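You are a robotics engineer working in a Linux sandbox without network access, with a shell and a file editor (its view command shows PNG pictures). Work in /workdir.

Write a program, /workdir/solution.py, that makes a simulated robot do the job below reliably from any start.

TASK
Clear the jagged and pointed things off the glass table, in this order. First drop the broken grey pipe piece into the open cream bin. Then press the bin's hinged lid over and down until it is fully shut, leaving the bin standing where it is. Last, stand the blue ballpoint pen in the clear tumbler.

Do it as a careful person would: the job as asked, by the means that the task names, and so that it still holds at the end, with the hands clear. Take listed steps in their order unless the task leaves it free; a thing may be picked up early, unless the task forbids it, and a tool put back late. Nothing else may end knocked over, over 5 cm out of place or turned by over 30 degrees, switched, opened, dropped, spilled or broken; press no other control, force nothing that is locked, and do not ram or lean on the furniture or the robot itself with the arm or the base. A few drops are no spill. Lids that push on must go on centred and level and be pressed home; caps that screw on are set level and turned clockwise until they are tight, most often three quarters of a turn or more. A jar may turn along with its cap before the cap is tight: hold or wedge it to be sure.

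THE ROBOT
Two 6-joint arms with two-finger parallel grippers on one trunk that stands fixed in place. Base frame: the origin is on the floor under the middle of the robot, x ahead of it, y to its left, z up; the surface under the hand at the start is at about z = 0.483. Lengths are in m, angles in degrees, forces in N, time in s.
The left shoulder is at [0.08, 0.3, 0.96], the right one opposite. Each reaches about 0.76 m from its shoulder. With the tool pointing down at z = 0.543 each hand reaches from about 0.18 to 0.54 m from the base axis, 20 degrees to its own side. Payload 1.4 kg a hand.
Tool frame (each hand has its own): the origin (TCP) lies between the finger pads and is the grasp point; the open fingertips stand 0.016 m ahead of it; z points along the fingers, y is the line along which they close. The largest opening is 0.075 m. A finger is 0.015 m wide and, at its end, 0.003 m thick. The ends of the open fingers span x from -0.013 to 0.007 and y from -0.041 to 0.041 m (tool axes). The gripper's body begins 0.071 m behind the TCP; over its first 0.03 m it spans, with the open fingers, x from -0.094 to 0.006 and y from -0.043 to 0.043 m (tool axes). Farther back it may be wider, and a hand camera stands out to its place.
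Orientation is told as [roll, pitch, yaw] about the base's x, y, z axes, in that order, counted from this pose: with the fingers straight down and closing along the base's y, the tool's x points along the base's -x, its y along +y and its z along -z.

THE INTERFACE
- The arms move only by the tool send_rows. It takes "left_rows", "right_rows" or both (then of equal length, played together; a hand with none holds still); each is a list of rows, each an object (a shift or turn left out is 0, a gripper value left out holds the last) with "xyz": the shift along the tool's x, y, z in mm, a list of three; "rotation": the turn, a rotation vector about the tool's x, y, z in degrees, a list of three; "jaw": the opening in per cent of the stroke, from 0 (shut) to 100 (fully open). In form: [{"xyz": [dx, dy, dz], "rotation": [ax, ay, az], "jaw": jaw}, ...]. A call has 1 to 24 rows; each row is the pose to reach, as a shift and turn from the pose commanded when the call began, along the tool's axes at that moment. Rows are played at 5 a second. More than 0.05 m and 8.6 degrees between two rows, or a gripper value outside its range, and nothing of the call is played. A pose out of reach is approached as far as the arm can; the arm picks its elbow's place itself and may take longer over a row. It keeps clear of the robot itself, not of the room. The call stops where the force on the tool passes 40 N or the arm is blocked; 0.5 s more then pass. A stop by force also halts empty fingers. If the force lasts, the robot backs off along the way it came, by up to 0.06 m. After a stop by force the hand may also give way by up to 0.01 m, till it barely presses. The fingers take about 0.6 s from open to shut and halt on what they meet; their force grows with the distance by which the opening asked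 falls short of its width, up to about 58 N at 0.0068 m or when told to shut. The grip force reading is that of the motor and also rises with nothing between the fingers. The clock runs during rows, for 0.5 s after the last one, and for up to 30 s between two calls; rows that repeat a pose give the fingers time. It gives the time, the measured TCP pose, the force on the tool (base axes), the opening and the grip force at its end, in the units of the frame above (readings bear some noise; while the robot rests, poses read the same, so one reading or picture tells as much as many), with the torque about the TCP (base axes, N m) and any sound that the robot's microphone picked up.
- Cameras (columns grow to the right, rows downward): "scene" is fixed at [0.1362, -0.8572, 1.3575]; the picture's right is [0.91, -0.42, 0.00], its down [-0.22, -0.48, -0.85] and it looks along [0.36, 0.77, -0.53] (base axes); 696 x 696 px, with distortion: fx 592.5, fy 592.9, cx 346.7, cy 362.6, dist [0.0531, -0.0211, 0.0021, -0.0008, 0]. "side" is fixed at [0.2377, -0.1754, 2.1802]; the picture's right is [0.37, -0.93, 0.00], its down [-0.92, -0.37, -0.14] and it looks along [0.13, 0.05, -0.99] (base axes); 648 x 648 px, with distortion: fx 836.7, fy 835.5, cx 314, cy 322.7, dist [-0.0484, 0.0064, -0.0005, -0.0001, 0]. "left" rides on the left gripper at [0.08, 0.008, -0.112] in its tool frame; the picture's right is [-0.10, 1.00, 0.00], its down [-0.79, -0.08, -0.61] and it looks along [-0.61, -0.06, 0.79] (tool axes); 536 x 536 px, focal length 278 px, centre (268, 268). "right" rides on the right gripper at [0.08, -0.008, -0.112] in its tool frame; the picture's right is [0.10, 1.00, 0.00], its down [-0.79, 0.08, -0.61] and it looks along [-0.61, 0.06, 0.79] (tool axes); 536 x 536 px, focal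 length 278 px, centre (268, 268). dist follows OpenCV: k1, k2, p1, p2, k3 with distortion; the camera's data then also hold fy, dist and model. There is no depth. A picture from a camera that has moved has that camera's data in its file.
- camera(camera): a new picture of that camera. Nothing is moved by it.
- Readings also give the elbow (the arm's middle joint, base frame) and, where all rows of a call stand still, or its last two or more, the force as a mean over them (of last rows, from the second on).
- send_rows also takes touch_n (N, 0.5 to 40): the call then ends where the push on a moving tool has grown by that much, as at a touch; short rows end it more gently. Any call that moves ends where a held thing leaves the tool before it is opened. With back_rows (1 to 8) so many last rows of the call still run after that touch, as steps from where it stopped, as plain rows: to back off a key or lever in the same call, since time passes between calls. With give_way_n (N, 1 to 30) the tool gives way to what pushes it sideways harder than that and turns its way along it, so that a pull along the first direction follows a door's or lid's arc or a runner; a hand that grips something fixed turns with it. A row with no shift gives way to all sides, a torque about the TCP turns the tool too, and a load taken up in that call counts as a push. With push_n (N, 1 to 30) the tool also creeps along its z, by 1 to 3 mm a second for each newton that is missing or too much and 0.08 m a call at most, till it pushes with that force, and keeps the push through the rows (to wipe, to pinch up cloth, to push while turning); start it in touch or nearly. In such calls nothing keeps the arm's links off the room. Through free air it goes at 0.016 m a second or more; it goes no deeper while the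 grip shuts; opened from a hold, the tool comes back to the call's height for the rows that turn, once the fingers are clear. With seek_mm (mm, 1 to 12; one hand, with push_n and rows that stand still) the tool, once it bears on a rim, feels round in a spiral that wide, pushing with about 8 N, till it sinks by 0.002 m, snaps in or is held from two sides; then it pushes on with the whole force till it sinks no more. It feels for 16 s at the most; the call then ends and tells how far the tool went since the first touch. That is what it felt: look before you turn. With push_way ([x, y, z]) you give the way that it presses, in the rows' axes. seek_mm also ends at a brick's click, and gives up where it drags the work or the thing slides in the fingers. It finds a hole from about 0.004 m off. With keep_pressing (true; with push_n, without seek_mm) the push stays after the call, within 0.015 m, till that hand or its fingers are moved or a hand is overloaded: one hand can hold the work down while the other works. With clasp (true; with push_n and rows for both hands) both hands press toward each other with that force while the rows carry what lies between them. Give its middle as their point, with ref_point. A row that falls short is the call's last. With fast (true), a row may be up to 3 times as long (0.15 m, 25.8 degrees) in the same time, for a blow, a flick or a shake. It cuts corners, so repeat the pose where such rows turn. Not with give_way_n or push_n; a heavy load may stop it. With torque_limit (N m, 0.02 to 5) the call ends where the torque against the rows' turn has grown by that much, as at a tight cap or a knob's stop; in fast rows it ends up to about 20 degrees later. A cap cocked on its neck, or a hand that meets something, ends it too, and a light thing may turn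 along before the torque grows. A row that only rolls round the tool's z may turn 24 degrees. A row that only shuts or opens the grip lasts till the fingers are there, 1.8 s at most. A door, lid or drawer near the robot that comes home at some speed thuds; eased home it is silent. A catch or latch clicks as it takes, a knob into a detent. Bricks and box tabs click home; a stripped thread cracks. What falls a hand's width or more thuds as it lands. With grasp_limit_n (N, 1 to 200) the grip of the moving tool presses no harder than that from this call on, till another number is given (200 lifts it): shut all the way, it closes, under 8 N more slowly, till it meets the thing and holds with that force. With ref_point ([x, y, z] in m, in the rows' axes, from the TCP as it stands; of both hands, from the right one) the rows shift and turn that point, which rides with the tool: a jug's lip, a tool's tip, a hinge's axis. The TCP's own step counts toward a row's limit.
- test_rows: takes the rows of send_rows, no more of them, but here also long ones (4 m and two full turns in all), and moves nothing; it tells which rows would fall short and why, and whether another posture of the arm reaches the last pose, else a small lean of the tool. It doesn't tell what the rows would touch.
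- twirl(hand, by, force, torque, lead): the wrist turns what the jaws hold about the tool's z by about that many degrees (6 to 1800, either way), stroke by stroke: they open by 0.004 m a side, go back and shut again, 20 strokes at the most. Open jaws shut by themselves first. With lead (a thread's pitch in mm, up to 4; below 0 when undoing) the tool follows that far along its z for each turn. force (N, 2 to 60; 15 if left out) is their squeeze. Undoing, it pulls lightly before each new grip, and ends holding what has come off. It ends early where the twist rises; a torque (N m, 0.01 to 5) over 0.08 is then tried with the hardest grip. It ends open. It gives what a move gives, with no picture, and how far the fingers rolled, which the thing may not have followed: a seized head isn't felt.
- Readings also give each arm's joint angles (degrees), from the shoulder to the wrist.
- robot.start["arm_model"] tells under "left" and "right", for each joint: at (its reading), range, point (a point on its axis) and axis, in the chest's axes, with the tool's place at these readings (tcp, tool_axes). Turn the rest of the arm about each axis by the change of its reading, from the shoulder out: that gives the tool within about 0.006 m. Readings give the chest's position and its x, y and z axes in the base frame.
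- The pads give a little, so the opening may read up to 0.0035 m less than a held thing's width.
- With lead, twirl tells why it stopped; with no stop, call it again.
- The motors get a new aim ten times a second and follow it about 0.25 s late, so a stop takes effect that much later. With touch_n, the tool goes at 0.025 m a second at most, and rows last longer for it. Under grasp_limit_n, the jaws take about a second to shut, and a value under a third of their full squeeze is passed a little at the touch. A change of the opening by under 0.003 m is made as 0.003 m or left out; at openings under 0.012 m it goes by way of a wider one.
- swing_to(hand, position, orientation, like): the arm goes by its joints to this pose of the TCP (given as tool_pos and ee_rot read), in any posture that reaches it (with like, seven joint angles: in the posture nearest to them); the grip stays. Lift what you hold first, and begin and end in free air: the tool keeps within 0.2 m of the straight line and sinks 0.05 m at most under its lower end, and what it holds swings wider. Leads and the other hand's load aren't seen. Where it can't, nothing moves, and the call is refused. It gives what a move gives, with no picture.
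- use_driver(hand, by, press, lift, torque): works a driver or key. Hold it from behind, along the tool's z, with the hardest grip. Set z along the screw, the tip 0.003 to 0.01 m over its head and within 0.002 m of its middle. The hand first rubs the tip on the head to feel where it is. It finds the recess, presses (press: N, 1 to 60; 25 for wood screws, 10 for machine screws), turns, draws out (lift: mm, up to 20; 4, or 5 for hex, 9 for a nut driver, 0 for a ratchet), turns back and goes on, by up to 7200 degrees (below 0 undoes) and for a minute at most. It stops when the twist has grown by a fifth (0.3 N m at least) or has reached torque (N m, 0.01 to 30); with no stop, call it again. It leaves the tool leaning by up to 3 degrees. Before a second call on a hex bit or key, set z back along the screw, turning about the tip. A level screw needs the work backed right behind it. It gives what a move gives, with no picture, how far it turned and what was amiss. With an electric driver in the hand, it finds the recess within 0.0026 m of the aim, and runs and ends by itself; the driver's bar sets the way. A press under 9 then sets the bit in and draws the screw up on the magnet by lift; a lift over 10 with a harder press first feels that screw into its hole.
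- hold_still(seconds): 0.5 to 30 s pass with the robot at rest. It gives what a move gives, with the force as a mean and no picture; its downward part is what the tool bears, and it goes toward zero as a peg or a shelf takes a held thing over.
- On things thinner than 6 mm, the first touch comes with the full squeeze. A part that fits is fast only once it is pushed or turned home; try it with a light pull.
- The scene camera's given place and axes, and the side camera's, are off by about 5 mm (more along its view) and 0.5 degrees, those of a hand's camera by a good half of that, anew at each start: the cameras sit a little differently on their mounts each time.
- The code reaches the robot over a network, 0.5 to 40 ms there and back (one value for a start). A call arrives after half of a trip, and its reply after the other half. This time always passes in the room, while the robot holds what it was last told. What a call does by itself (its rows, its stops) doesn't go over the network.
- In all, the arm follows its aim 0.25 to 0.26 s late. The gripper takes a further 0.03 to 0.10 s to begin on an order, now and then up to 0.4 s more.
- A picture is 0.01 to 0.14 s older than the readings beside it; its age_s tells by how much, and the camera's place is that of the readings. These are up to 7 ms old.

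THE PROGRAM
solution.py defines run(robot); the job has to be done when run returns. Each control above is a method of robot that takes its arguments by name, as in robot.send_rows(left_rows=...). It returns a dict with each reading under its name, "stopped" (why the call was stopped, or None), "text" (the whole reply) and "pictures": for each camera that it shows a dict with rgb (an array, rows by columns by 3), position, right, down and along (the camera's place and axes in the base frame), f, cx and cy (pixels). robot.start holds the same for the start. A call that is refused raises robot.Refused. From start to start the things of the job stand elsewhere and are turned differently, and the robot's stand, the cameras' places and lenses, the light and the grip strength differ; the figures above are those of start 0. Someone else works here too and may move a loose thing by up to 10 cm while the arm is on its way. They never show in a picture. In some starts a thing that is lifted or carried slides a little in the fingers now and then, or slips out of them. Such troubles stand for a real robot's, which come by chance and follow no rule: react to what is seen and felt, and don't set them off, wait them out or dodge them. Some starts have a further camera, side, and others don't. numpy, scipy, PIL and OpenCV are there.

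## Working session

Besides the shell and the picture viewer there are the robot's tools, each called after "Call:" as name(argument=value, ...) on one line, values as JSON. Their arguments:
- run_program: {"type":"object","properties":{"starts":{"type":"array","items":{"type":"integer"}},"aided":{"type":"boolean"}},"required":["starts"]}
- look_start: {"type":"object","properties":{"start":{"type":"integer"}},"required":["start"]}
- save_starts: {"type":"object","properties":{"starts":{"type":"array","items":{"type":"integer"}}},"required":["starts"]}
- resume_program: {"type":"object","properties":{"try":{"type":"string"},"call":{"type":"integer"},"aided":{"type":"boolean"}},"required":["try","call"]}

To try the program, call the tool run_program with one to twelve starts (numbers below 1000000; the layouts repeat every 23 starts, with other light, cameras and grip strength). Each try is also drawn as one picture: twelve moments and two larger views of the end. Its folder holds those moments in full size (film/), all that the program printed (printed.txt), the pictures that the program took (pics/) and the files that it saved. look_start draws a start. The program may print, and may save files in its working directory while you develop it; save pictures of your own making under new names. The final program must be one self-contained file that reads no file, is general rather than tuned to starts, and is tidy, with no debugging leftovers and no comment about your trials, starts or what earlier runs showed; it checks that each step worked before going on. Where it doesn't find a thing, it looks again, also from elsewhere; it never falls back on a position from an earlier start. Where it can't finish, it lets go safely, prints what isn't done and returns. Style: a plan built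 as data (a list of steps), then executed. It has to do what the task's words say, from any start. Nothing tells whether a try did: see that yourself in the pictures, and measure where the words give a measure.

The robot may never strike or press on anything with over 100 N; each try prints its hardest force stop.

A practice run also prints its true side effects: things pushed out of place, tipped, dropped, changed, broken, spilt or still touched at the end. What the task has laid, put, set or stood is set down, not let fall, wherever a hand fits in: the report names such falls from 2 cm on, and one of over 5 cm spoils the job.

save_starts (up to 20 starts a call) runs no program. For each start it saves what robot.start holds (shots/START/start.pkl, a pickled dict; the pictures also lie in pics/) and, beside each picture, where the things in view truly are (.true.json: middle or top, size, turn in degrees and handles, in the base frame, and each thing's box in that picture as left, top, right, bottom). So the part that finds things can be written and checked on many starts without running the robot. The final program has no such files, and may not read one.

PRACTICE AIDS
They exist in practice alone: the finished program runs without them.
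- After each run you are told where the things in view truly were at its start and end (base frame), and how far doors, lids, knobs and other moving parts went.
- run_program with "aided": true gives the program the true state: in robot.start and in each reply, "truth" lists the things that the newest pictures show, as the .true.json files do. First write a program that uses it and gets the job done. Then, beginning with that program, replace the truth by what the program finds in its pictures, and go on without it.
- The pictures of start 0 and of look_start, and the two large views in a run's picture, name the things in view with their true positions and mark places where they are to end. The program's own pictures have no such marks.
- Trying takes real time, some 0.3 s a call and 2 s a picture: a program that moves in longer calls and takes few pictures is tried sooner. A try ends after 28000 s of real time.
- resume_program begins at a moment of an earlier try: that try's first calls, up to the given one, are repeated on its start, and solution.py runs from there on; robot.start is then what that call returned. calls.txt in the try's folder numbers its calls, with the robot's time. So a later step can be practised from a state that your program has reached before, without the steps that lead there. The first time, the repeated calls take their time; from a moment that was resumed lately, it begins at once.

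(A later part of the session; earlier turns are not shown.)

```bash
cd /workdir; cat src/20_kin.py src/40_vision.py
```

```text
# ---------------------------------------------------------------- the arm's shape and paths

TRUNK = [box([0.01, 0, 0.822], [0.15, 0.435, 0.036]), cylinder([0, 0, 0.4], UP, 0.11, 0.4),
         cylinder([-0.03, 0, 1.4], UP, 0.06, 0.55)]
FINGER_BALLS = 8


def hand_balls(opening):
    """Balls (x, y, z, radius in the tool frame) that cover the hand; the fingers' ends come first."""
    h = opening / 2
    finger = [(0, h + 0.002, 0.010, 0.006), (-0.002, h + 0.004, -0.002, 0.009), (-0.019, h + 0.004, -0.009, 0.009),
              (-0.005, h + 0.008, -0.018, 0.013), (-0.006, h + 0.014, -0.04, 0.016), (-0.036, h + 0.007, -0.03, 0.013)]
    finger += [(x, y, z, r) for x in (-0.030, -0.056, -0.082)
               for y, z, r in ((max(h + 0.022, 0.04), -0.052, 0.017), (0.03, -0.062, 0.02))]
    body = [(-0.015, 0, -0.068, 0.022), (-0.08, 0, -0.075, 0.024), (-0.0435, 0, -0.1, 0.033),
            (-0.0435, 0, -0.135, 0.033), (0.015, 0, -0.122, 0.012), (0.045, 0, -0.12, 0.014), (0.086, 0, -0.12, 0.026)]
    return np.array([(x, s * y, z, r) for x, y, z, r in finger for s in (-1, 1)] + body)


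def hand_hulls(opening):
    """Corners of the two fingers and of the gripper's body, in the tool frame."""
    finger = np.array([(0.007, -0.002, 0.019), (0.007, 0.005, 0.019), (-0.013, -0.002, 0.019), (-0.013, 0.005, 0.019),
                       (0.007, -0.002, -0.06), (0.007, 0.031, -0.052), (-0.05, 0.031, -0.052), (-0.05, -0.002, -0.06)])
    finger[:, 1] += opening / 2
    return [finger, finger * [1, -1, 1], np.array(list(itertools.product((-0.094, 0.008), (-0.046, 0.046), (-0.064, -0.15))))]


def finger_distance(points, opening):
    """Distance of points in the tool frame from the nearer finger."""
    x, y, z = np.moveaxis(points, -1, 0)
    back, out = FINGERTIP - z, np.abs(y) - opening / 2
    return rounded_distance(np.maximum(x - 0.008, 0.6 * (-0.006 - 1.3 * back - x)), np.maximum(-out, out - 0.003 - 0.35 * back), -back)


class Linkage:
    """Closed-form kinematics of one arm. A posture is six angles: swing, shoulder, elbow, wrist pitch, yaw, roll."""

    def __init__(self, start, side):
        model = start['arm_model'][side]
        chest = np.array(start['chest position'])
        at = np.array(model['point']) + chest
        yaw_axis = np.array(model['axis'][5])
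        wrist = at[5] + yaw_axis * ((at[6] - at[5]) @ yaw_axis)
        self.foot = np.array([*at[0, :2], at[1, 2]])
        self.offset = np.linalg.norm(at[1] - self.foot)
        self.upper, self.fore = np.linalg.norm(at[3] - at[1]), np.linalg.norm(at[4] - at[3])
        self.neck = np.linalg.norm(wrist - at[4])
        self.wrist = np.array(model['tool_axes']) @ (wrist - chest - model['tcp'])
        crook = model['at'][3] - math.degrees(math.acos(unit(at[3] - at[1]) @ unit(at[4] - at[3])))
        self.crook = math.radians(crook)
        ranges = np.array(model['range'])[[0, 1, 3, 4, 5, 6]] - np.array([0, 0, crook, -crook, 90, 0])[:, None]
        self.low = np.maximum(ranges[:, 0] + 6, [-100, -70, 14, -180, -75, -180])
        self.high = np.minimum(ranges[:, 1] - 6, [100, 180, 150, 180, 75, 180])

    def forward(self, q):
        """Tool places, tool axes and the joints' places and directions, for an array of postures."""
        swing, shoulder, elbow, pitch, yaw, roll = np.radians(np.atleast_2d(q)).T[..., None]
        out = heading(np.degrees(swing[:, 0]))
        side = np.cross(UP, out)

        def leaning(angle):
            return np.sin(angle) * out + np.cos(angle) * UP

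        fore = shoulder + elbow
        neck, front = leaning(fore + pitch), leaning(fore + pitch - np.pi / 2)
        s = self.foot + self.offset * out
        e = s + self.upper * leaning(shoulder)
        j = e + self.fore * leaning(fore)
        w = j + self.neck * neck
        z = np.cos(yaw) * neck + np.sin(yaw) * side
        y0 = np.cross(front, z)
        x = -np.cos(roll) * front + np.sin(roll) * y0
        axes = np.stack([x, np.cross(z, x), z], -1)
        knuckle = e + 0.06 * leaning(fore + self.crook - np.pi / 2)
        return w - axes @ self.wrist, axes, (s, e, knuckle, j, w, front)

    def pose(self, q):
        p, axes, _ = self.forward(q)
        return Pose(p[0], axes[0])

    def inverse(self, p, axes):
        """Postures for arrays of tool places and axes."""
        p, axes = np.atleast_2d(p), np.reshape(axes, (-1, 3, 3))
        w = p + axes @ self.wrist - self.foot
        swing = np.arctan2(w[:, 1], w[:, 0])
        out = heading(np.degrees(swing))
        z = axes[:, :, 2]
        pitch = np.arctan2(dot(z, out), z[:, 2]) % (2 * np.pi)
        front = -np.cos(pitch)[:, None] * out + np.sin(pitch)[:, None] * UP
        r = dot(w, out) - self.offset - self.neck * np.sin(pitch)
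        h = w[:, 2] - self.neck * np.cos(pitch)
        elbow = np.arccos(np.clip((r * r + h * h - self.upper ** 2 - self.fore ** 2) / (2 * self.upper * self.fore), -1, 1))
        shoulder = np.arctan2(r, h) - np.arctan2(self.fore * np.sin(elbow), self.upper + self.fore * np.cos(elbow))
        yaw = np.arcsin(np.clip(dot(z, np.cross(UP, out)), -1, 1))
        roll = np.arctan2(dot(axes[:, :, 1], front), -dot(axes[:, :, 0], front))
        return np.degrees(np.stack([swing, shoulder, elbow, pitch - shoulder - elbow, yaw, roll], 1))

    def postures(self, poses):
        return self.inverse(np.array([a.p for a in poses]), np.array([a.R for a in poses]))

    def slack(self, q):
        """Degrees left to the nearest joint limit. Those of a nearly straight elbow count less: they add little reach."""
        stretch = (q[..., 2] - self.low[2]) * (np.abs(q[..., 2]) + self.low[2]) / 70
        return np.minimum(np.minimum(q - self.low, self.high - q).min(-1), stretch)

    def balls(self, q, hand):
        """Centres and radii of balls over the hand and the links, and the hand's distance from the links."""
        p, axes, (s, e, knuckle, j, w, front) = self.forward(q)
        held = p[:, None] + hand[:, :3] @ axes.transpose(0, 2, 1)
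        links = [(w, 0.036), (w + 0.062 * front, 0.047), ((w + j) / 2, 0.04), (j, 0.046), (e, 0.055)]
        links += [(j + (knuckle - j) * t, 0.044) for t in (0.2, 0.4, 0.6, 0.8, 1.0)]
        links += [(e + (s - e) * t, 0.044) for t in (0.25, 0.5)]
        own = np.minimum(segment_distance(held, s[:, None], e[:, None]) - 0.04,
                         segment_distance(held, self.foot, self.foot - 0.1 * UP) - 0.055)
        own = np.minimum(own, segment_distance(held, knuckle[:, None], j[:, None]) - 0.035)
        centres = np.concatenate([held, np.stack([c for c, _ in links], 1)], 1)
        return centres, np.r_[hand[:, 3], [r for _, r in links]], (own - hand[:, 3]).min(1)


@dataclass
class Space:
    """The room that an arm has: what stands in it and what the hand holds."""
    linkage: Linkage
    solids: list
    hand: np.ndarray
    free_of_table: tuple = ()

    def clearance(self, q):
        """Least distance of the arm from anything; below zero where a joint is beyond its range."""
        q = np.atleast_2d(q)
        centres, radii, own = self.linkage.balls(q, self.hand)
        gap = centres[..., 2] - TABLE
        gap[:, list(self.free_of_table)] = 1.0
        for solid in self.solids + TRUNK:
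            gap = np.minimum(gap, solid(centres))
        least = np.minimum((gap - radii).min(1), own + 0.005)
        slack = self.linkage.slack(q)
        return np.where(slack < 0, np.minimum(least, 0) + 0.002 * slack, least)

    def ease(self, p, axes):
        """For tracks of tool poses: how roomy each is at its tightest, joints included. Below zero it can't be run."""
        q = self.linkage.inverse(p.reshape(-1, 3), axes).reshape(len(p), -1, 6)
        slack = self.linkage.slack(q).min(1)
        ease = np.where(np.abs(np.diff(q, axis=1)).max((1, 2), initial=0) < 60, 0.002 * np.minimum(slack, 0), -1.0)
        able = np.flatnonzero(ease == 0)
        for part in np.array_split(able, len(able) * q.shape[1] // 2000 + 1):
            room = self.clearance(q[part].reshape(-1, 6)).reshape(len(part), q.shape[1]).min(1)
            ease[part] = np.minimum(room, 0.03) * (0.3 + 0.035 * np.minimum(slack[part], 20))
        return ease

    def path(self, start, goal, margin=0.035):
        """Postures that lead from start to goal with the margin kept, or None."""
        weight = np.array([1, 1, 1, 0.6, 0.5, 0.3])
        rng = np.random.default_rng(0)

        def far(a, b):
            return np.linalg.norm((a - b) * weight, axis=-1)

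        ends = self.clearance([start, goal]) - 0.004

        def free(a, b):
            q = np.linspace(a, b, int(far(a, b) / 1.2) + 2)
            need = np.minimum(ends[0] + 0.0006 * far(q, start), ends[1] + 0.0006 * far(q, goal))
            return bool((self.clearance(q) >= np.minimum(need, margin)).all())

        def grow(tree, target):
            nodes, parents = tree
            near = int(np.argmin(far(np.array(nodes), target)))
            while True:
                left = far(nodes[near], target)
                step = target if left < 12 else nodes[near] + (target - nodes[near]) * 12 / left
                if not free(nodes[near], step):
                    return near, False
                nodes.append(step)
                parents.append(near)
                near = len(nodes) - 1
                if left < 12:
                    return near, True

        def branch(tree, node):
            return [] if node is None else branch(tree, tree[1][node]) + [tree[0][node]]

        if free(start, goal):
            return [start, goal]
        trees = [([start], [None]), ([goal], [None])]
        low = np.maximum(np.minimum(start, goal) - 45, self.linkage.low)
        high = np.minimum(np.maximum(start, goal) + 45, self.linkage.high)
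        for k in range(1500):
            a, b = trees[k % 2], trees[1 - k % 2]
            tip, _ = grow(a, rng.uniform(low, high))
            meet, met = grow(b, a[0][tip])
            if met:
                way = branch(a, tip) + branch(b, meet)[::-1][1:]
                way = way if k % 2 == 0 else way[::-1]
                break
        else:
            return None
        for _ in range(120):
            i, j = np.sort(rng.integers(0, len(way) - 1, 2))
            a, b = (way[n] + (way[n + 1] - way[n]) * rng.random() for n in (i, j))
            if i < j and free(a, b):
                way = way[:i + 1] + [a, b] + way[j + 1:]
        return way


# ---------------------------------------------------------------- pictures

EDGE_WAYS = 12
CHANCE = 0.3


def ramp(x, zero, one):
    return np.clip((x - zero) / (one - zero), 0, 1).astype(np.float32)


def blur(image, sigma):
    return cv2.GaussianBlur(image, (0, 0), sigma)


class View:
    """An undistorted picture with maps of its edges and colours.

    The doubt tells how far the camera may be from its given place (m) and axes (degrees).
    """

    def __init__(self, picture, doubt):
        self.eye = eye_of(picture)
        self.doubt = doubt
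        self.focal = np.array([picture['f'], picture.get('fy', picture['f'])])
        self.centre = np.array([picture['cx'], picture['cy']]) - 0.5
        rgb = np.asarray(picture['rgb'], np.float32)
        if picture.get('dist') is not None:
            lens = np.array([[self.focal[0], 0, self.centre[0]], [0, self.focal[1], self.centre[1]], [0, 0, 1]])
            grid = cv2.initUndistortRectifyMap(lens, np.array(picture['dist'], float), None, lens, rgb.shape[1::-1], cv2.CV_32FC1)
            rgb = cv2.remap(rgb, *grid, cv2.INTER_CUBIC, borderMode=cv2.BORDER_REPLICATE).clip(0, 255)
        self.rgb = rgb
        self.size = np.array(rgb.shape[1::-1])
        self.clear = np.zeros(rgb.shape[:2], np.uint8)
        self.clear[3:-3, 3:-3] = 1
        red, green, blue = np.moveaxis(np.log(blur(rgb, 0.7) + 15), -1, 0)
        light = (red + green + blue) / 3
        tones = np.stack([light, 1.2 * (red - blue), 1.2 * (green - (red + blue) / 2)], -1)
        self.slope = [cv2.Sobel(tones, cv2.CV_32F, dx, 1 - dx, scale=1 / 8) for dx in (1, 0)]
        gx, gy = self.slope
        self.steep = np.sqrt(dot(gx, gx) + dot(gy, gy))
        self.faint = max(1.6 * float(np.percentile(self.steep, 30)), 0.008)
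        bright = light - np.percentile(light, 50)
        self.maps = {
            'tinted': np.maximum(ramp(np.abs(red - blue - 0.1), 0.35, 0.6), ramp(red - green, 0.2, 0.35)),
            'rough': ramp(blur(self.steep, 1.0), 1.0 * self.faint, 4 * self.faint),
            'blue': ramp(blue - np.maximum(red, green), 0.1, 0.4),
            'lilac': ramp((red + blue) / 2 - green, 0.0, 0.06) * ramp(red - blue, 0.3, 0.1),
            'pale': ramp(bright, -0.1, 0.4) * ramp(np.abs(red - blue - 0.15), 0.6, 0.4) * ramp(red - green, 0.3, 0.2),
            'dark': ramp(bright, -0.1, -0.6) * ramp(np.abs(red - blue), 0.45, 0.25),
        }
        self.stacks = {}

    def settle(self, eye):
        """Takes this as the camera's true place and axes."""
        self.eye, self.doubt = eye, (0.001, 0.2)

    def pixels(self, local):
        return local[..., :2] / np.maximum(local[..., 2:], 1e-3) * self.focal + self.centre

    def project(self, points, eye=None):
        eye = eye or self.eye
        return self.pixels((points - eye.p) @ eye.R)

    def hide(self, points, eye=None):
        """Leaves out the part of the picture that a solid with these corners covers."""
        eye = eye or self.eye
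        points = points[(points - eye.p) @ eye.R[:, 2] > 0.01]
        if len(points) > 2:
            corners = np.clip(self.project(points, eye), -9000, 9000).astype(np.int32)
            cv2.fillConvexPoly(self.clear, cv2.convexHull(corners), 0)
            self.stacks.clear()

    def hide_balls(self, centres, radii):
        for local, radius in zip((centres - self.eye.p) @ self.eye.R, radii):
            if local[2] > max(radius, 0.3 * np.linalg.norm(local)):
                cv2.circle(self.clear, self.pixels(local).astype(int).tolist(), int(radius * self.focal[0] / local[2]), 0, -1)
        self.stacks.clear()

    def sample(self, image, pixels):
        grid = pixels.reshape(len(pixels), -1, 2).astype(np.float32)
        values = cv2.remap(image, grid[..., 0], grid[..., 1], cv2.INTER_LINEAR)
        return values.reshape(pixels.shape[:-1] + image.shape[2:])

    def edges_across(self, pixels, normals, reach):
        """Offsets along the normals, and for each pixel and offset how surely an edge runs across there."""
        offsets = np.arange(-reach - 0.5, reach + 0.75, 0.5)
        places = pixels[:, None] + offsets[:, None] * normals[:, None]
        gx, gy = (self.sample(g, places) for g in self.slope)
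        nx, ny = normals[:, 0, None, None], normals[:, 1, None, None]
        across, along = np.linalg.norm(gx * nx + gy * ny, axis=-1), np.linalg.norm(gy * nx - gx * ny, axis=-1)
        peak = (across[:, 1:-1] >= across[:, 2:]) & (across[:, 1:-1] > across[:, :-2])
        sure = ramp(across, 0.7 * self.faint, 2.5 * self.faint) * ramp(along / (across + 1e-6), 0.7, 0.3)
        return offsets[1:-1], (sure * self.sample(self.clear, places))[:, 1:-1] * peak

    def stack(self, slop):
        """Edge maps for each direction, widened by the slop in pixels, and the colour maps behind them."""
        slop = max(1, round(slop))
        if slop not in self.stacks:
            gx, gy = self.slope
            way = 0.5 * np.arctan2(2 * dot(gx, gy), dot(gx, gx) - dot(gy, gy))
            sure = ramp(self.steep, 0.7 * self.faint, 2.5 * self.faint) * self.clear
            sure *= ramp(self.steep / (cv2.dilate(self.steep, np.ones((3, 3))) + 1e-6), 0.6, 0.9)
            disc = cv2.getStructuringElement(cv2.MORPH_ELLIPSE, (2 * slop + 1,) * 2)
            layers = []
            for k in range(EDGE_WAYS):
                near = blur(sure * ramp(np.cos(2 * (way - np.pi * k / EDGE_WAYS)), 0.75, 0.93), 0.8)
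                near = blur(cv2.dilate(np.minimum(1.6 * near, 1), disc), 0.5 * slop)
                layers.append(near - 0.5 * cv2.blur(near, (10 * slop + 1,) * 2) - 0.5 * CHANCE)
            self.stacks[slop] = np.stack(layers + [blur(m, 0.4 * slop) for m in self.maps.values()]) * self.clear
        return self.stacks[slop]


@dataclass
class Sighting:
    """A thing as found in a picture, with the place of the camera that fits it."""
    score: float
    pose: Pose
    eye: Pose


def edge_pixels(shape, view, pose, eye):
    points, tangents = shape.outline(pose.inverse().place(eye.p))
    pixels = view.project(pose.place(points), eye)
    along = view.project(pose.place(points + 1e-4 * tangents), eye) - pixels
    along /= np.linalg.norm(along, axis=1, keepdims=True) + 1e-9
    return points, pixels, along[:, ::-1] * [-1, 1]


def rate(shape, view, pose, eye):
    """How well the picture bears the shape out at this pose: about 0 by chance, 1 at best."""
    _, pixels, normals = edge_pixels(shape, view, pose, eye)
    blurred = max(1.0, shape.blur * view.focal[0] / np.linalg.norm(pose.p - eye.p))
    offsets, sure = view.edges_across(pixels, normals, math.ceil(2 * blurred))
    found = (sure * ramp(np.abs(offsets), 2 * blurred, blurred)).max(1)
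    score = shape.edge_weight * np.mean((found - CHANCE) * view.sample(view.clear, pixels))
    for name, weight, points in shape.patches(pose.inverse().place(eye.p)):
        pixels = view.project(pose.place(points), eye)
        score += weight * np.mean(view.sample(view.maps[name], pixels) * view.sample(view.clear, pixels))
    return float(score)


ON_TABLE = np.array([0.05, 0.05, 0, 0, 0, 30])


def fit(shape, view, pose, eye=None, slop=0.005, give=ON_TABLE, axes=np.eye(3)):
    """Draws the shape's outline onto the picture's edges.

    The give tells how far the thing may shift along the axes and turn about them; the camera gives by its doubt.
    """
    eye = eye or view.eye
    spread = np.r_[give, [view.doubt[0]] * 3, [view.doubt[1]] * 3]
    x = np.r_[np.zeros(6), eye.p - view.eye.p, turn_of(eye.R @ view.eye.R.T)] / np.maximum(spread, 1e-9)

    def moved(x):
        d = x * spread
        return (Pose(pose.p + axes @ d[:3], turn(axes @ d[3:6]) @ pose.R),
                Pose(view.eye.p + d[6:9], turn(d[9:]) @ view.eye.R))

    widest = max(1.5, slop * view.focal[0] / np.linalg.norm(pose.p - eye.p))
    for sigma in np.geomspace(widest, 1.0, 10):
        thing, camera = moved(x)
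        points, pixels, normals = edge_pixels(shape, view, thing, camera)
        offsets, sure = view.edges_across(pixels, normals, math.ceil(2.5 * sigma))
        sure = sure * np.exp(-0.5 * (offsets / sigma) ** 2)
        miss = sure @ offsets / (sure.sum(1) + 1e-9)
        weight = sure.sum(1) / (sure.sum(1) + 0.3) * 40 / len(points) / (0.5 + 0.3 * sigma ** 2)
        placed = thing.place(points)
        local = (placed - camera.p) @ camera.R
        pull = normals * view.focal / np.maximum(local[:, 2:], 0.01)
        pull = np.c_[pull, -dot(pull, local[:, :2]) / np.maximum(local[:, 2], 0.01)] @ camera.R.T
        slopes = np.c_[pull @ axes, np.radians(np.cross(placed - thing.p, pull)) @ axes,
                       -pull, -np.radians(np.cross(placed - camera.p, pull))] * spread
        x = x + np.linalg.solve(slopes.T @ (slopes * weight[:, None]) + np.eye(12), slopes.T @ (weight * miss) - x)
    thing, camera = moved(x)
    return Sighting(rate(shape, view, thing, camera) - 0.004 * x[6:] @ x[6:], thing, camera)


def search(shape, view, low, high, rests, eye=None, keep=10, give=ON_TABLE):
    """The best sightings of the shape in any of the rest poses, shifted level by between low and high."""
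    eye = eye or view.eye
    step = shape.step
    distance = np.linalg.norm(np.r_[np.add(low, high) / 2, 0] + rests[0].p - eye.p)
    stack = view.stack(0.7 * step * view.focal[0] / distance)
    tile = step * max(4, round(0.12 * distance / step))
    names = list(view.maps)
    rough = []
    for corner in itertools.product(*(np.arange(a, b + step / 2, tile) for a, b in zip(low, high))):
        spots = np.array([(x, y, 0) for x in np.arange(corner[0], min(corner[0] + tile, high[0] + step) - 1e-6, step)
                          for y in np.arange(corner[1], min(corner[1] + tile, high[1] + step) - 1e-6, step)])
        centre = spots.mean(0)
        seen = view.project(spots + rests[0].p, eye)
        if not ((seen > -20) & (seen < view.size + 20)).all(1).any():
            continue
        for rest in rests:
            pose = rest.shifted(centre)
            points, _, normals = edge_pixels(shape, view, pose, eye)
            points, normals = points[::2], normals[::2]
            ways = np.round(np.arctan2(normals[:, 1], normals[:, 0]) * EDGE_WAYS / np.pi).astype(int) % EDGE_WAYS
            parts = [(ways, shape.edge_weight, points)]
            parts += [(np.full(len(p), EDGE_WAYS + names.index(name)), weight, p)
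                      for name, weight, p in shape.patches(pose.inverse().place(eye.p))]
            layers, weights, points = (np.concatenate(c) for c in
                                       zip(*[(n, np.full(len(p), w / len(p)), p) for n, w, p in parts]))
            local = ((pose.place(points) - eye.p) @ eye.R)[None] + ((spots - centre) @ eye.R)[:, None]
            at = np.clip(view.pixels(local) + 0.5, 0, view.size - 1).astype(np.int32)
            scores = stack[layers, at[..., 1], at[..., 0]] @ weights
            rough += [(scores[k], rest.shifted(spots[k])) for k in np.argsort(-scores)[:4]]
    picked = []
    for _, pose in sorted(rough, key=lambda r: -r[0]):
        if not any(pose.near(other, 2.5 * step, 20) for other in picked):
            picked.append(pose)
            if len(picked) == keep:
                break
    return sorted((fit(shape, view, pose, eye, step, give) for pose in picked), key=lambda s: -s.score)


def agreed(shape, sightings):
    """The pose that the views, each with its list of sightings, bear out best together, or None."""
    best, place = shape.enough, None
    for lead in itertools.chain(*sightings):
        backers = [next((s for s in seen if s.score > shape.chance and s.pose.near(lead.pose, 0.045, 15)), None)
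                   for seen in sightings]
        backers = [s for s in backers if s]
        merit = sum(s.score - shape.chance for s in backers)
        if merit > best:
            rays = np.array([s.eye.p - s.pose.p for s in backers])
            weights = (rays[:, 2] / dot(rays, rays)) ** 2
            best, place = merit, Pose(np.average([s.pose.p for s in backers], 0, weights), lead.pose.R)
    return place
```

```bash
cd /workdir; cat src/50_shapes.py src/60_bin.py src/70_plans.py; cat dev/dbg.py
```

```text
# ---------------------------------------------------------------- the things' shapes
# A shape gives, in its own frame and for an eye there, its outline (points and tangents)
# and its patches (a colour map, the weight that it has, and points).
# It also tells the poses that it may rest in, the step of a search for it, the score that chance
# gives and by how much sightings have to beat that.


def lying(height, yaw_step, roll=0.0):
    return [Pose((TABLE + height) * UP, turn(yaw * UP) @ turn([0, roll, 0])) for yaw in range(0, 360, yaw_step)]


def ring(radius, z, angles):
    out = heading(angles)
    return radius * out + z * UP, np.cross(UP, out)


def stroke(a, b, n):
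    return np.linspace(a, b, 2 * n + 1)[1::2], np.tile(unit(np.subtract(b, a)), (n, 1))


def joined(parts):
    return tuple(np.vstack(column) for column in zip(*parts))


def facing(eye, radius):
    """The bearing of the eye from an upright cylinder's axis, and half the angle of wall that it sees."""
    return bearing(eye), math.degrees(math.acos(min(1.0, radius / math.hypot(eye[0], eye[1]))))


def flanks(eye, low, high, n):
    """The two outlines of an upright cone between two (radius, height) pairs."""
    radius = low[0] + (high[0] - low[0]) * (eye[2] - low[1]) / (high[1] - low[1])
    toward, half = facing(eye, abs(radius))
    if half < 20:
        return []
    return [stroke(*(r * heading(toward + side * half) + z * UP for r, z in (low, high)), n) for side in (-1, 1)]


class Pipe:
    """An arch of pipe wall round the y axis; one broken end runs out into a spike."""
    radius, wall, thinnest = 0.0338, 0.003, 0.0015
    blunt = np.array([(-38, -12), (3, -22), (52, -32), (105, -40), (135, -39.5), (178, -30), (218, -16)]) / [1, 1000]
    jagged = np.array([(-38, 43), (5, 117), (36.5, 35), (56, 28), (91, 21), (108, 23), (124, 19.5), (143, 22.5),
                       (173, 23.5), (218, 39)]) / [1, 1000]
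    balls = np.array([(0, -0.008, 0.003, 0.044), (0, 0.015, 0, 0.044), (0.031, 0.06, 0, 0.022), (0.033, 0.097, 0.002, 0.02)])
    name, rests = 'pipe piece', lying(0.021, 9) + lying(radius, 9, roll=154)
    edge_weight, blur, step, chance, enough = 1.4, 0.0008, 0.005, 0.25, 0.2

    def __init__(self):
        loop = np.vstack([self.blunt[:1], self.jagged, self.blunt[::-1]])
        length = np.r_[0, np.cumsum(np.linalg.norm(np.diff(loop, axis=0) * [math.radians(self.radius), 1], axis=1))]
        marks = np.arange(0.002, length[-1], 0.004)
        angle, y = (np.interp([marks, marks + 1e-5], length, column) for column in loop.T)
        self.border, self.border_normal = self.surface(angle[0], y[0])
        self.border_tangent = unit(self.surface(angle[1], y[1])[0] - self.border)
        self.cut_normal = np.cross(self.border_tangent, self.border_normal)
        angle, y = (g.ravel() for g in np.meshgrid(np.arange(-25, 215, 15.0), np.arange(-0.035, 0.11, 0.01)))
        self.skin, self.skin_normal = (a[self.covers(angle, y, 0.005)] for a in self.surface(angle, y))

    def surface(self, angle, y):
        normal = heading(angle)[:, [0, 2, 1]]
        return self.radius * normal + np.outer(y, [0, 1, 0]), normal

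    def covers(self, angle, y, inset=0.0):
        angle = (angle + 90) % 360 - 90
        return ((y > np.interp(angle, *self.blunt.T, left=1, right=1) + inset)
                & (y < np.interp(angle, *self.jagged.T) - inset * np.where(y > 0.04, 4, 1)))

    def shown(self, points, normals, eye):
        ray = eye - points
        far = -2 * self.radius * dot(normals, ray) / (ray[:, 0] ** 2 + ray[:, 2] ** 2)
        exits = points + far[:, None] * ray
        through = far * np.linalg.norm(ray, axis=1) > 0.002
        return ~(through & self.covers(np.degrees(np.arctan2(exits[:, 2], exits[:, 0])), exits[:, 1], -0.001))

    def outline(self, eye):
        ray = eye - self.border
        inner = dot(self.cut_normal, ray) * dot(self.border_normal, ray) > 0
        points = self.border - self.wall * self.border_normal * inner[:, None]
        shown = self.shown(self.border, self.border_normal, eye)
        toward, half = facing(eye[[0, 2]], self.radius)
        y = np.tile(np.arange(-0.04, 0.11, 0.004), 2)
        angle = toward + np.repeat([-half, half], len(y) // 2)
        sides = self.surface(angle, y)[0][self.covers(angle, y)]
        return joined([(points[shown], self.border_tangent[shown]), (sides, np.tile([0, 1.0, 0], (len(sides), 1)))])

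    def patches(self, eye):
        square_on = dot(self.skin_normal, unit(eye - self.skin))
        broad = np.argsort(-square_on + 10 * np.maximum(self.skin[:, 1] - 0.03, 0))[:24]
        return [('tinted', -1.0, self.skin[::2]), ('rough', -0.5, self.skin[broad])]

    def solid(self, pose):
        return balls(pose.place(self.balls[:, :3]), self.balls[:, 3])


class Pen:
    """A capped pen along the x axis, its point at the plus end."""
    half_length, cap_radius, barrel_radius, thinnest = 0.07, 0.0047, 0.004, 0.003
    balls = np.array([(x, 0, 0, 0.01) for x in np.linspace(-0.062, 0.062, 7)])
    name, rests = 'pen', lying(cap_radius, 6)
    edge_weight, blur, step, chance, enough = 0.4, 0.0008, 0.004, 0.55, 0.15

    @staticmethod
    def sideways(eye):
        return unit(np.cross([1.0, 0, 0], eye))

    def outline(self, eye):
        side = self.sideways(eye)

        def at(x, r):
            return np.array([x, 0, 0]) + r * side

        parts = [stroke(at(x, -0.004), at(x, 0.004), 4) for x in (-0.07, -0.061, -0.029, -0.012)]
        for s in (-1, 1):
            parts += [stroke(at(-0.066, s * self.cap_radius), at(-0.013, s * self.cap_radius), 12),
                      stroke(at(-0.011, s * self.barrel_radius), at(0.055, s * self.barrel_radius), 14),
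                      stroke(at(0.056, s * self.barrel_radius), at(0.07, s * 0.001), 5)]
        return joined(parts)

    def patches(self, eye):
        def along(a, b, n, aside=0.0):
            return stroke([a, 0, 0], [b, 0, 0], n)[0] + aside * self.sideways(eye)

        around = np.vstack([along(-0.07, 0.07, 8, s * 0.014) for s in (-1, 1)] + [along(-0.085, -0.077, 2), along(-0.005, 0.02, 3)])
        return [('blue', 0.2, along(-0.069, -0.062, 2)), ('blue', 0.3, along(-0.027, -0.014, 4)),
                ('pale', 0.12, along(-0.057, -0.033, 5)), ('blue', -0.3, along(-0.055, -0.035, 4)),
                ('lilac', 0.1, along(-0.008, 0.055, 8)), ('blue', -0.6, around)]

    def solid(self, pose):
        return cylinder(pose.p, pose.R[:, 0], self.cap_radius, self.half_length)


class Tumbler:
    """A clear glass that stands on its origin."""
    radius, foot_radius, height, floor = 0.039, 0.033, 0.092, 0.012
    name, rests = 'tumbler', lying(0, 360)
    edge_weight, blur, step, chance, enough = 1.4, 0.0012, 0.005, 0.18, 0.15

    def outline(self, eye):
        toward, half = facing(eye, self.foot_radius)
        parts = [ring(self.radius - 0.001, self.height - 0.001, np.arange(0, 360, 4.5)),
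                 ring(self.foot_radius - 0.003, self.floor, np.arange(0, 360, 15.0))]
        if half > 20:
            parts.append(ring(self.foot_radius, 0.001, toward + np.linspace(-half, half, 16)))
        return joined(parts + flanks(eye, (self.foot_radius, 0.0), (self.radius, self.height), 12))

    def patches(self, eye):
        return []

    def solid(self, pose):
        return cylinder(pose.p + self.height / 2 * UP, UP, self.radius, self.height / 2)


class Drum:
    """The bin's body: a cream wall with a dark rim and foot."""
    radius, height = 0.125, 0.345
    name, rests = 'bin', lying(0, 360)
    edge_weight, blur, step, chance, enough = 0.7, 0.0015, 0.008, 0.2, 0.17

    def outline(self, eye):
        toward, half = facing(eye, self.radius)
        near = toward + np.linspace(-half, half, 24)
        parts = [ring(self.radius - 0.003, self.height, np.arange(0, 360, 5.0))]
        if half > 20:
            parts += [ring(self.radius - 0.003, z, near) for z in (0.025, self.height - 0.013)]
        return joined(parts + flanks(eye, (self.radius - 0.003, 0.03), (self.radius - 0.003, self.height - 0.02), 20))

    def patches(self, eye):
        toward, half = facing(eye, self.radius)
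        wall = np.vstack([ring(self.radius, z, toward + np.linspace(-0.8, 0.8, 7) * half)[0] for z in (0.07, 0.15, 0.23, 0.3)])
        mouth = np.vstack([ring(r, self.height, np.arange(0, 360, 30.0))[0] for r in (0.05, 0.1)])
        return [('pale', 0.25, wall), ('dark', 0.25, mouth), ('rough', -0.3, wall)]


class Lid:
    """The bin's lid, with its origin on the hinge, x toward its free edge and z out of its top."""
    radius, skirt, crown = 0.125, 0.012, 0.028
    middle = np.array([0.126, 0, 0])
    edge_weight, blur = 0.8, 0.002

    def outline(self, eye):
        angles = np.arange(0, 360, 4.0)
        points, tangents = ring(self.radius, 0.0, angles)
        skirt_seen = dot(heading(angles), eye - self.middle - points) > 0
        return points + self.middle + np.outer(skirt_seen == (eye[2] < 0), self.skirt * UP), tangents

    def patches(self, eye):
        face = self.middle + np.vstack([ring(r, 0.006, np.arange(0, 360, 20.0))[0] for r in (0.05, 0.1)])
        return [('pale', 0.45, face), ('rough', -0.3, face)]


PIPE, PEN, TUMBLER, DRUM, LID = Pipe(), Pen(), Tumbler(), Drum(), Lid()


# ---------------------------------------------------------------- the bin

LID_OPEN = 94.0


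@dataclass
class Bin:
    """The bin's foot, the bearing of its pedal side and the angle of its lid."""
    foot: np.ndarray
    front: float
    lid: float = LID_OPEN

    @property
    def rim(self):
        return self.foot + DRUM.height * UP

    def lid_pose(self, angle):
        ahead = heading(self.front)
        hinge = np.cross(UP, ahead)
        return Pose(self.rim - DRUM.radius * ahead + 0.004 * UP, turn(-angle * hinge) @ axes_from(hinge, UP))

    def body(self):
        ahead = heading(self.front)
        return [cylinder((self.foot + self.rim) / 2, UP, DRUM.radius + 0.002, DRUM.height / 2 + 0.003),
                box(self.foot + 0.15 * ahead + 0.025 * UP, [0.032, 0.045, 0.025], axes_from(np.cross(UP, ahead), UP))]

    def cover(self, angle):
        lid = self.lid_pose(angle)
        return [cylinder(lid.place(LID.middle + 0.014 * UP), lid.R[:, 2], LID.radius + 0.003, 0.016),
                box(lid.place([0.26, 0, 0.003]), [0.018, 0.045, 0.008], lid.R)]

    def hulls(self):
        around = np.arange(0, 360, 15.0)
        return [self.foot + np.vstack([ring(DRUM.radius, z, around)[0] for z in np.linspace(0, DRUM.height, 8)]),
                self.lid_pose(self.lid).place(LID.middle + ring(LID.radius, 0.01, around)[0])]


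def lid_scores(bins, views):
    """For bins that stand at one place: how well the views bear out the lid of each."""
    eyes = [fit(DRUM, view, Pose(bins[0].foot, np.eye(3)), slop=0.015, give=np.zeros(6)).eye for view in views]
    give = np.array([0.003, 0.003, 0.002, 0.5, 0.5, 0.5])
    return [sum(fit(LID, view, b.lid_pose(b.lid), eye, 0.006, give).score for view, eye in zip(views, eyes)) for b in bins]


# ---------------------------------------------------------------- choosing tool poses
# Each chooser tries a family of tracks and gives the best one as (merit, ...). A merit below zero can't be run.

NEARBY = 0.10
TIGHTEST = 0.002
PEN_OPENING = 0.03
SURROUNDINGS = [box([-0.05, -0.8, 0.3], [0.25, 0.45, 0.35]), box([0.6, -1.0, 0.3], [0.6, 0.5, 0.3]),
                box([0.5, 0.77, 0.3], [0.6, 0.5, 0.32]), box([1.18, 0, 0.3], [0.5, 0.8, 0.45])]


@dataclass
class Grasp:
    """The tool's pose in the thing's frame, and the opening that it comes with."""
    tool: Pose
    opening: float


def combinations(*values):
    return (g.ravel() for g in np.meshgrid(*values))


def tracks(p, axes, *shifts):
    """Tracks that keep their axes and visit each place shifted by each of the shifts."""
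    return np.stack([p + s for s in shifts], 1), np.repeat(axes[:, None], len(shifts), 1)


def easiest(ease, liking):
    """The index of the best track and its merit. Liking, which is at most zero, only ranks those that can be run."""
    merit = np.where(ease > TIGHTEST, np.maximum(ease + liking + 0.03, 1e-4), ease - TIGHTEST - 1e-4)
    return np.argmax(merit), merit.max()


def load_balls(shape, held):
    return np.c_[held.place(shape.balls[:, :3]), shape.balls[:, 3]]


def pick_axes(closing, lean):
    """Tool axes that point down as nearly as the closing line lets them, then lean about that line."""
    z = unit(closing * closing[:, 2:] - UP)
    return axes_from(closing, z) @ turn(np.outer(lean, [0, 1, 0]))


def pick_ease(room, p, axes, opening):
    z = axes[:, :, 2]
    space = replace(room, hand=hand_balls(opening), free_of_table=range(FINGER_BALLS))
    return space.ease(*tracks(p, axes, -NEARBY * z, -0.5 * NEARBY * z, 0, 0.06 * UP))


def pipe_grasp(room, pipe):
    """A pinch on the pipe's wall, or else a grip across its width."""
    options = []
    skin = np.vstack([PIPE.border, PIPE.skin])
    for opening, reach in ((0.04, PIPE.radius - PIPE.wall / 2), (STROKE, 0.0)):
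        angle, y, flip, lean = combinations(np.arange(-20.0, 201, 10), [0, 0.01, 0.054, 0.062, 0.07], [-1, 1],
                                            [-35, -25, -15, 0, 15, 25, 35])
        outward = PIPE.surface(angle, y)[1]
        closing = outward @ pipe.R.T * flip[:, None]
        able = PIPE.covers(angle, y, 0.004) & (np.abs(closing[:, 2]) < 0.4)
        able &= (reach > 0) | PIPE.covers(angle + 180, y, 0.004)
        if not able.any():
            continue
        axes = pick_axes(closing[able], lean[able])
        p = pipe.place(reach * outward + np.outer(y, [0, 1, 0]))[able]
        lowest = p[:, 2] + FINGERTIP * axes[:, 2, 2] - 0.01 * np.abs(axes[:, 2, 0]) - opening / 2 * np.abs(axes[:, 2, 1])
        p -= axes[:, :, 2] * np.maximum(TABLE + 0.005 - lowest, 0)[:, None]
        local = (pipe.place(skin) - p[:, None]) @ axes
        play = np.min([finger_distance(local + back * UP, opening).min(1) for back in (0, 0.015, 0.03, 0.05)], 0)
        liking = 1.5 * np.minimum(play - 0.012, 0) - 0.0001 * np.abs(lean[able]) - 0.01 * np.abs(axes[:, 2, 1]) - 0.05 * y[able]
        k, merit = easiest(np.where(play > 0.002, pick_ease(room, p, axes, opening), -1), liking)
        options.append((merit, Grasp(pipe.inverse() @ Pose(p[k], axes[k]), opening)))
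    return max(options, key=lambda o: o[0], default=(-1, None))


def drop_pose(room, bin_, held):
    """A tool pose that has the pipe, held so, over the middle of the bin's mouth."""
    toward, tilt, spin = combinations(np.arange(0, 360, 45.0), [0, 15, 30, 45], np.arange(0, 360, 20.0))
    axes = turn(np.cross(heading(toward), UP) * tilt[:, None]) @ turn(np.outer(spin, UP)) @ TOOL_DOWN
    lowest = (held.place(PIPE.balls[:, :3]) @ axes[:, 2].T - PIPE.balls[:, 3:]).min(0)
    p = bin_.rim - axes @ held.place([0.008, 0.03, 0])
    p[:, 2] = bin_.rim[2] + 0.025 - lowest
    space = replace(room, hand=np.vstack([hand_balls(STROKE), load_balls(PIPE, held)]))
    k, merit = easiest(space.ease(*tracks(p, axes, 0)), -0.0002 * tilt)
    return merit, Pose(p[k], axes[k])


def lid_stroke(room, bin_, first, last):
    """Poses in which the shut fingertips ride on the lid's top from one angle to the other."""
    out, aside, dip, skew, share, roll = combinations([0.15, 0.18, 0.21], [-0.05, 0, 0.05], [25, 35, 50, 70],
                                                      np.arange(0, 360, 15.0), [0, 0.5, 1], np.arange(-90, 91, 30))
    middle = (first + last) / 2
    lid = bin_.lid_pose(middle)
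    pointing = (heading(skew) * np.cos(np.radians(dip))[:, None] - np.outer(np.sin(np.radians(dip)), UP)) @ lid.R.T

    def poses(angle, k):
        tip = bin_.lid_pose(angle).place(np.c_[out[k], aside[k], np.full(len(k), LID.crown)])
        z = dot(turn(np.outer(share[k] * (middle - angle), lid.R[:, 1])), pointing[k, None])
        return tip - FINGERTIP * z, axes_from(np.cross(UP, tip - room.linkage.foot), z) @ turn(np.outer(roll[k], UP))

    able, ease = np.arange(len(out)), np.ones(len(out))
    for angle in np.linspace(first, last, 5):
        space = replace(room, solids=room.solids + bin_.body() + bin_.cover(angle), hand=hand_balls(0)[FINGER_BALLS + 4:])
        ease = np.minimum(ease, space.ease(*tracks(*poses(angle, able), 0)))
        able, ease = able[ease > TIGHTEST], ease[ease > TIGHTEST]
        if not len(able):
            return -1, None
    k, merit = easiest(ease, (0.0001 * (dip - 70) + 0.05 * (out - 0.21) - 0.05 * np.abs(aside))[able])
    angles = np.linspace(first, last, int(first - last) // 2 + 2)
    return merit, [Pose(*(a[0] for a in poses(angle, able[[k]]))) for angle in angles]


def lower_end(held):
    """The end of the held pen that is to go down: +1 for its point, -1 for its cap."""
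    return -np.sign(held.inverse().p[0])


def insertion(room, tumbler, held, like=None):
    """Tool poses that have the pen, held so, over the tumbler, then standing in it, and one that backs away.

    Axes near the ones given as like are preferred.
    """
    toward, lean, spin = combinations(np.arange(0, 360, 15.0), [0, 8, 16, 24], np.arange(-60, 61, 20.0))
    slant = heading(toward) * np.tan(np.radians(lean))[:, None]
    shaft = -lower_end(held) * held.R[:, 0]
    axes = (axes_from(np.cross(UP, heading(toward)), slant + UP) @ turn(np.outer(spin, UP))
            @ axes_from(np.cross(shaft, UP), shaft).T)
    tip = tumbler.p + (TUMBLER.floor + 0.005) * UP - 0.45 * (TUMBLER.height - TUMBLER.floor) * slant
    p = tip - axes @ (held.p - PEN.half_length * shaft)
    entry = tumbler.p + (TUMBLER.height + 0.04) * UP - tip
    track, track_axes = tracks(p, axes, entry, 0, 0.06 * UP - 0.05 * axes[:, :, 2])
    space = replace(room, solids=room.solids + [TUMBLER.solid(tumbler)], hand=hand_balls(0.03)[4:])
    change = 0 if like is None else np.linalg.norm(turn_of(axes @ like.T), axis=1)
    k, merit = easiest(space.ease(track, track_axes), -0.0003 * lean - 0.00003 * np.abs(spin) - 0.0003 * change)
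    return merit, [Pose(place, axes[k]) for place in track[k]]


def pen_grasp(room, pen, tumbler):
    """A grip near one end of the pen, the cap's for choice, from which the other end can be stood in the tumbler.

    Failing that, any grip: the pen can then be laid down at a handier spot.
    """
    options = [(-1, None)]
    cant = np.arange(-20.0, 21, 5)
    beside = replace(room, solids=room.solids + [TUMBLER.solid(tumbler)])
    for along, flip, lean in itertools.product([-0.046, 0.04], [-1, 1], range(-32, 33, 8)):
        closing = np.outer(flip * np.cos(np.radians(cant)), pen.R[:, 1]) + np.outer(np.sin(np.radians(cant)), UP)
        axes = pick_axes(closing, np.full(len(cant), lean))
        p = pen.place([along, 0, 0]) - axes @ [0, 0, FINGERTIP - 0.003]
        ease = pick_ease(beside, p, axes, PEN_OPENING)
        k, merit = easiest(np.minimum(ease, 0.02), -0.00003 * cant ** 2 - 0.004 * (along > 0) - 0.0001 * abs(lean))
        if merit > 0:
            tool = pen.inverse() @ Pose(p[k], axes[k])
            standing = insertion(room, tumbler, tool.inverse())[0]
            options.append((merit + 0.6 * min(standing, 0.045) if standing > 0 else 0.1 * merit, Grasp(tool, PEN_OPENING)))
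    return max(options, key=lambda o: o[0])


def first_look(room, grasp_pose, opening):
    """A pose some way short of the grasp, shifted aside where that gives more room."""
    shifts = np.vstack([np.zeros(3), 0.03 * heading(np.arange(0, 360, 45.0)) + 0.01 * UP])
    near = grasp_pose.backed(NEARBY)
    ease = replace(room, hand=hand_balls(opening)).ease(*tracks(near.p + shifts, np.tile(near.R, (len(shifts), 1, 1)), 0))
    return near.shifted(shifts[easiest(ease, -0.1 * np.linalg.norm(shifts, axis=1))[0]])


def free_spot(room, source, load):
    """A tool pose that lays the load down as it was picked up at the source, at a roomy spot of the table."""
    x, y, spin = combinations(np.arange(0.3, 0.43, 0.04), np.arange(-0.2, 0.13, 0.04), np.arange(0, 360, 30.0))
    axes = turn(np.outer(spin, UP)) @ source.R
    middle = axes @ load[:, :3].mean(0)
    p = np.c_[x - middle[:, 0], y - middle[:, 1], np.full(len(x), source.p[2] + 0.002)]
    laid = p[:, None] + load[:, :3] @ axes.transpose(0, 2, 1)
    around = np.min([(solid(laid) - load[:, 3]).min(1) for solid in room.solids], 0)
    ease = np.minimum(pick_ease(room, p, axes, 0.04), around)
    k, merit = easiest(ease, 0.2 * np.minimum(around - 0.1, 0))
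    return merit, Pose(p[k], axes[k])


def viewpoint(room, mount, targets, dip, distance):
    """A tool pose whose camera has a free view of the targets, from about that dip and distance."""
    toward, down, back, roll = combinations(np.arange(0, 360, 15.0), np.arange(20, 91, 10.0), [0.13, 0.19, 0.25],
                                            np.arange(-90, 91, 30))
    z = heading(toward) * np.cos(np.radians(down))[:, None] - np.outer(np.sin(np.radians(down)), UP)
    p = np.mean(targets, 0) - z * back[:, None]
    axes = axes_from(np.cross(UP, p - room.linkage.foot), z) @ turn(np.outer(roll, UP))
    eye = p + axes @ mount.p
    ease = room.ease(*tracks(p, axes, 0))
    rays = np.concatenate([np.linspace(eye, np.tile(t, (len(eye), 1)), 9)[:-2] for t in targets])[:, ease > TIGHTEST]
    blocked = np.zeros(len(eye))
    blocked[ease > TIGHTEST] = np.clip(0.03 - np.min([solid(rays).min(0) for solid in room.solids], 0), 0, 0.04)
    sight = np.degrees(np.arcsin(unit(eye - np.mean(targets, 0))[:, 2]))
    k, merit = easiest(ease, -0.6 * blocked - 0.05 * np.abs(back - distance) - 0.0002 * np.abs(sight - dip))
    return merit, Pose(p[k], axes[k])


import pickle
TRUTH, COUNT = {}, [0]
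np.set_printoptions(precision=3, suppress=True, linewidth=200)
def DBG(*a):
    print(*[np.round(x, 4) if isinstance(x, np.ndarray) else (round(float(x), 4) if isinstance(x, float) else x) for x in a])
def extra(r):
    skip = ('clock', 'left_', 'right_', 'chest', 'right joints', 'left joints')
    return [l for l in r['text'].split('\n') if not l.startswith(skip)], r['clock']
def truth(r): return {t['name']: t for t in r.get('truth') or []}
def DBG_TRUTH(r): TRUTH.update(truth(r))
def DBG_LID(): return TRUTH.get('pedal bin lid', {}).get('now')
def DBG_ERR(shape, pose):
    t = TRUTH.get({'pipe piece': 'broken pipe piece', 'pen': 'ballpoint pen', 'tumbler': 'tumbler', 'bin': 'pedal bin'}[shape.name])
    if not t: return ''
    c = np.array(t.get('centre', t.get('top')))
    mine = pose.place([0, 0.038, 0]) if shape.name == 'pipe piece' else pose.p
    return 'ERR %s yaw %.0f/%.0f tilt %s' % (np.round(1000 * (mine - c)), bearing(pose.R[:, 0]), t['yaw'], t.get('tilt'))
def DBG_SNAP(job, cam):
    r = job.robot.camera(camera=cam); DBG_TRUTH(r)
    DBG('snap', cam, [(n[:6], t.get('centre'), t.get('yaw'), t.get('tilt')) for n, t in truth(r).items() if n in ('broken pipe piece', 'ballpoint pen')])
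def DBG_DRAW(shape, view, s):
    im = (view.rgb[..., ::-1] * (0.6 + 0.4 * view.clear[..., None])).astype(np.uint8).copy()
    for p in edge_pixels(shape, view, s.pose, s.eye)[1]:
        if np.abs(p).max() < 5000: cv2.circle(im, (int(round(p[0])), int(round(p[1]))), 1, (0, 255, 0), -1)
    COUNT[0] += 1
    cv2.imwrite('fit%02d.jpg' % COUNT[0], im)
```

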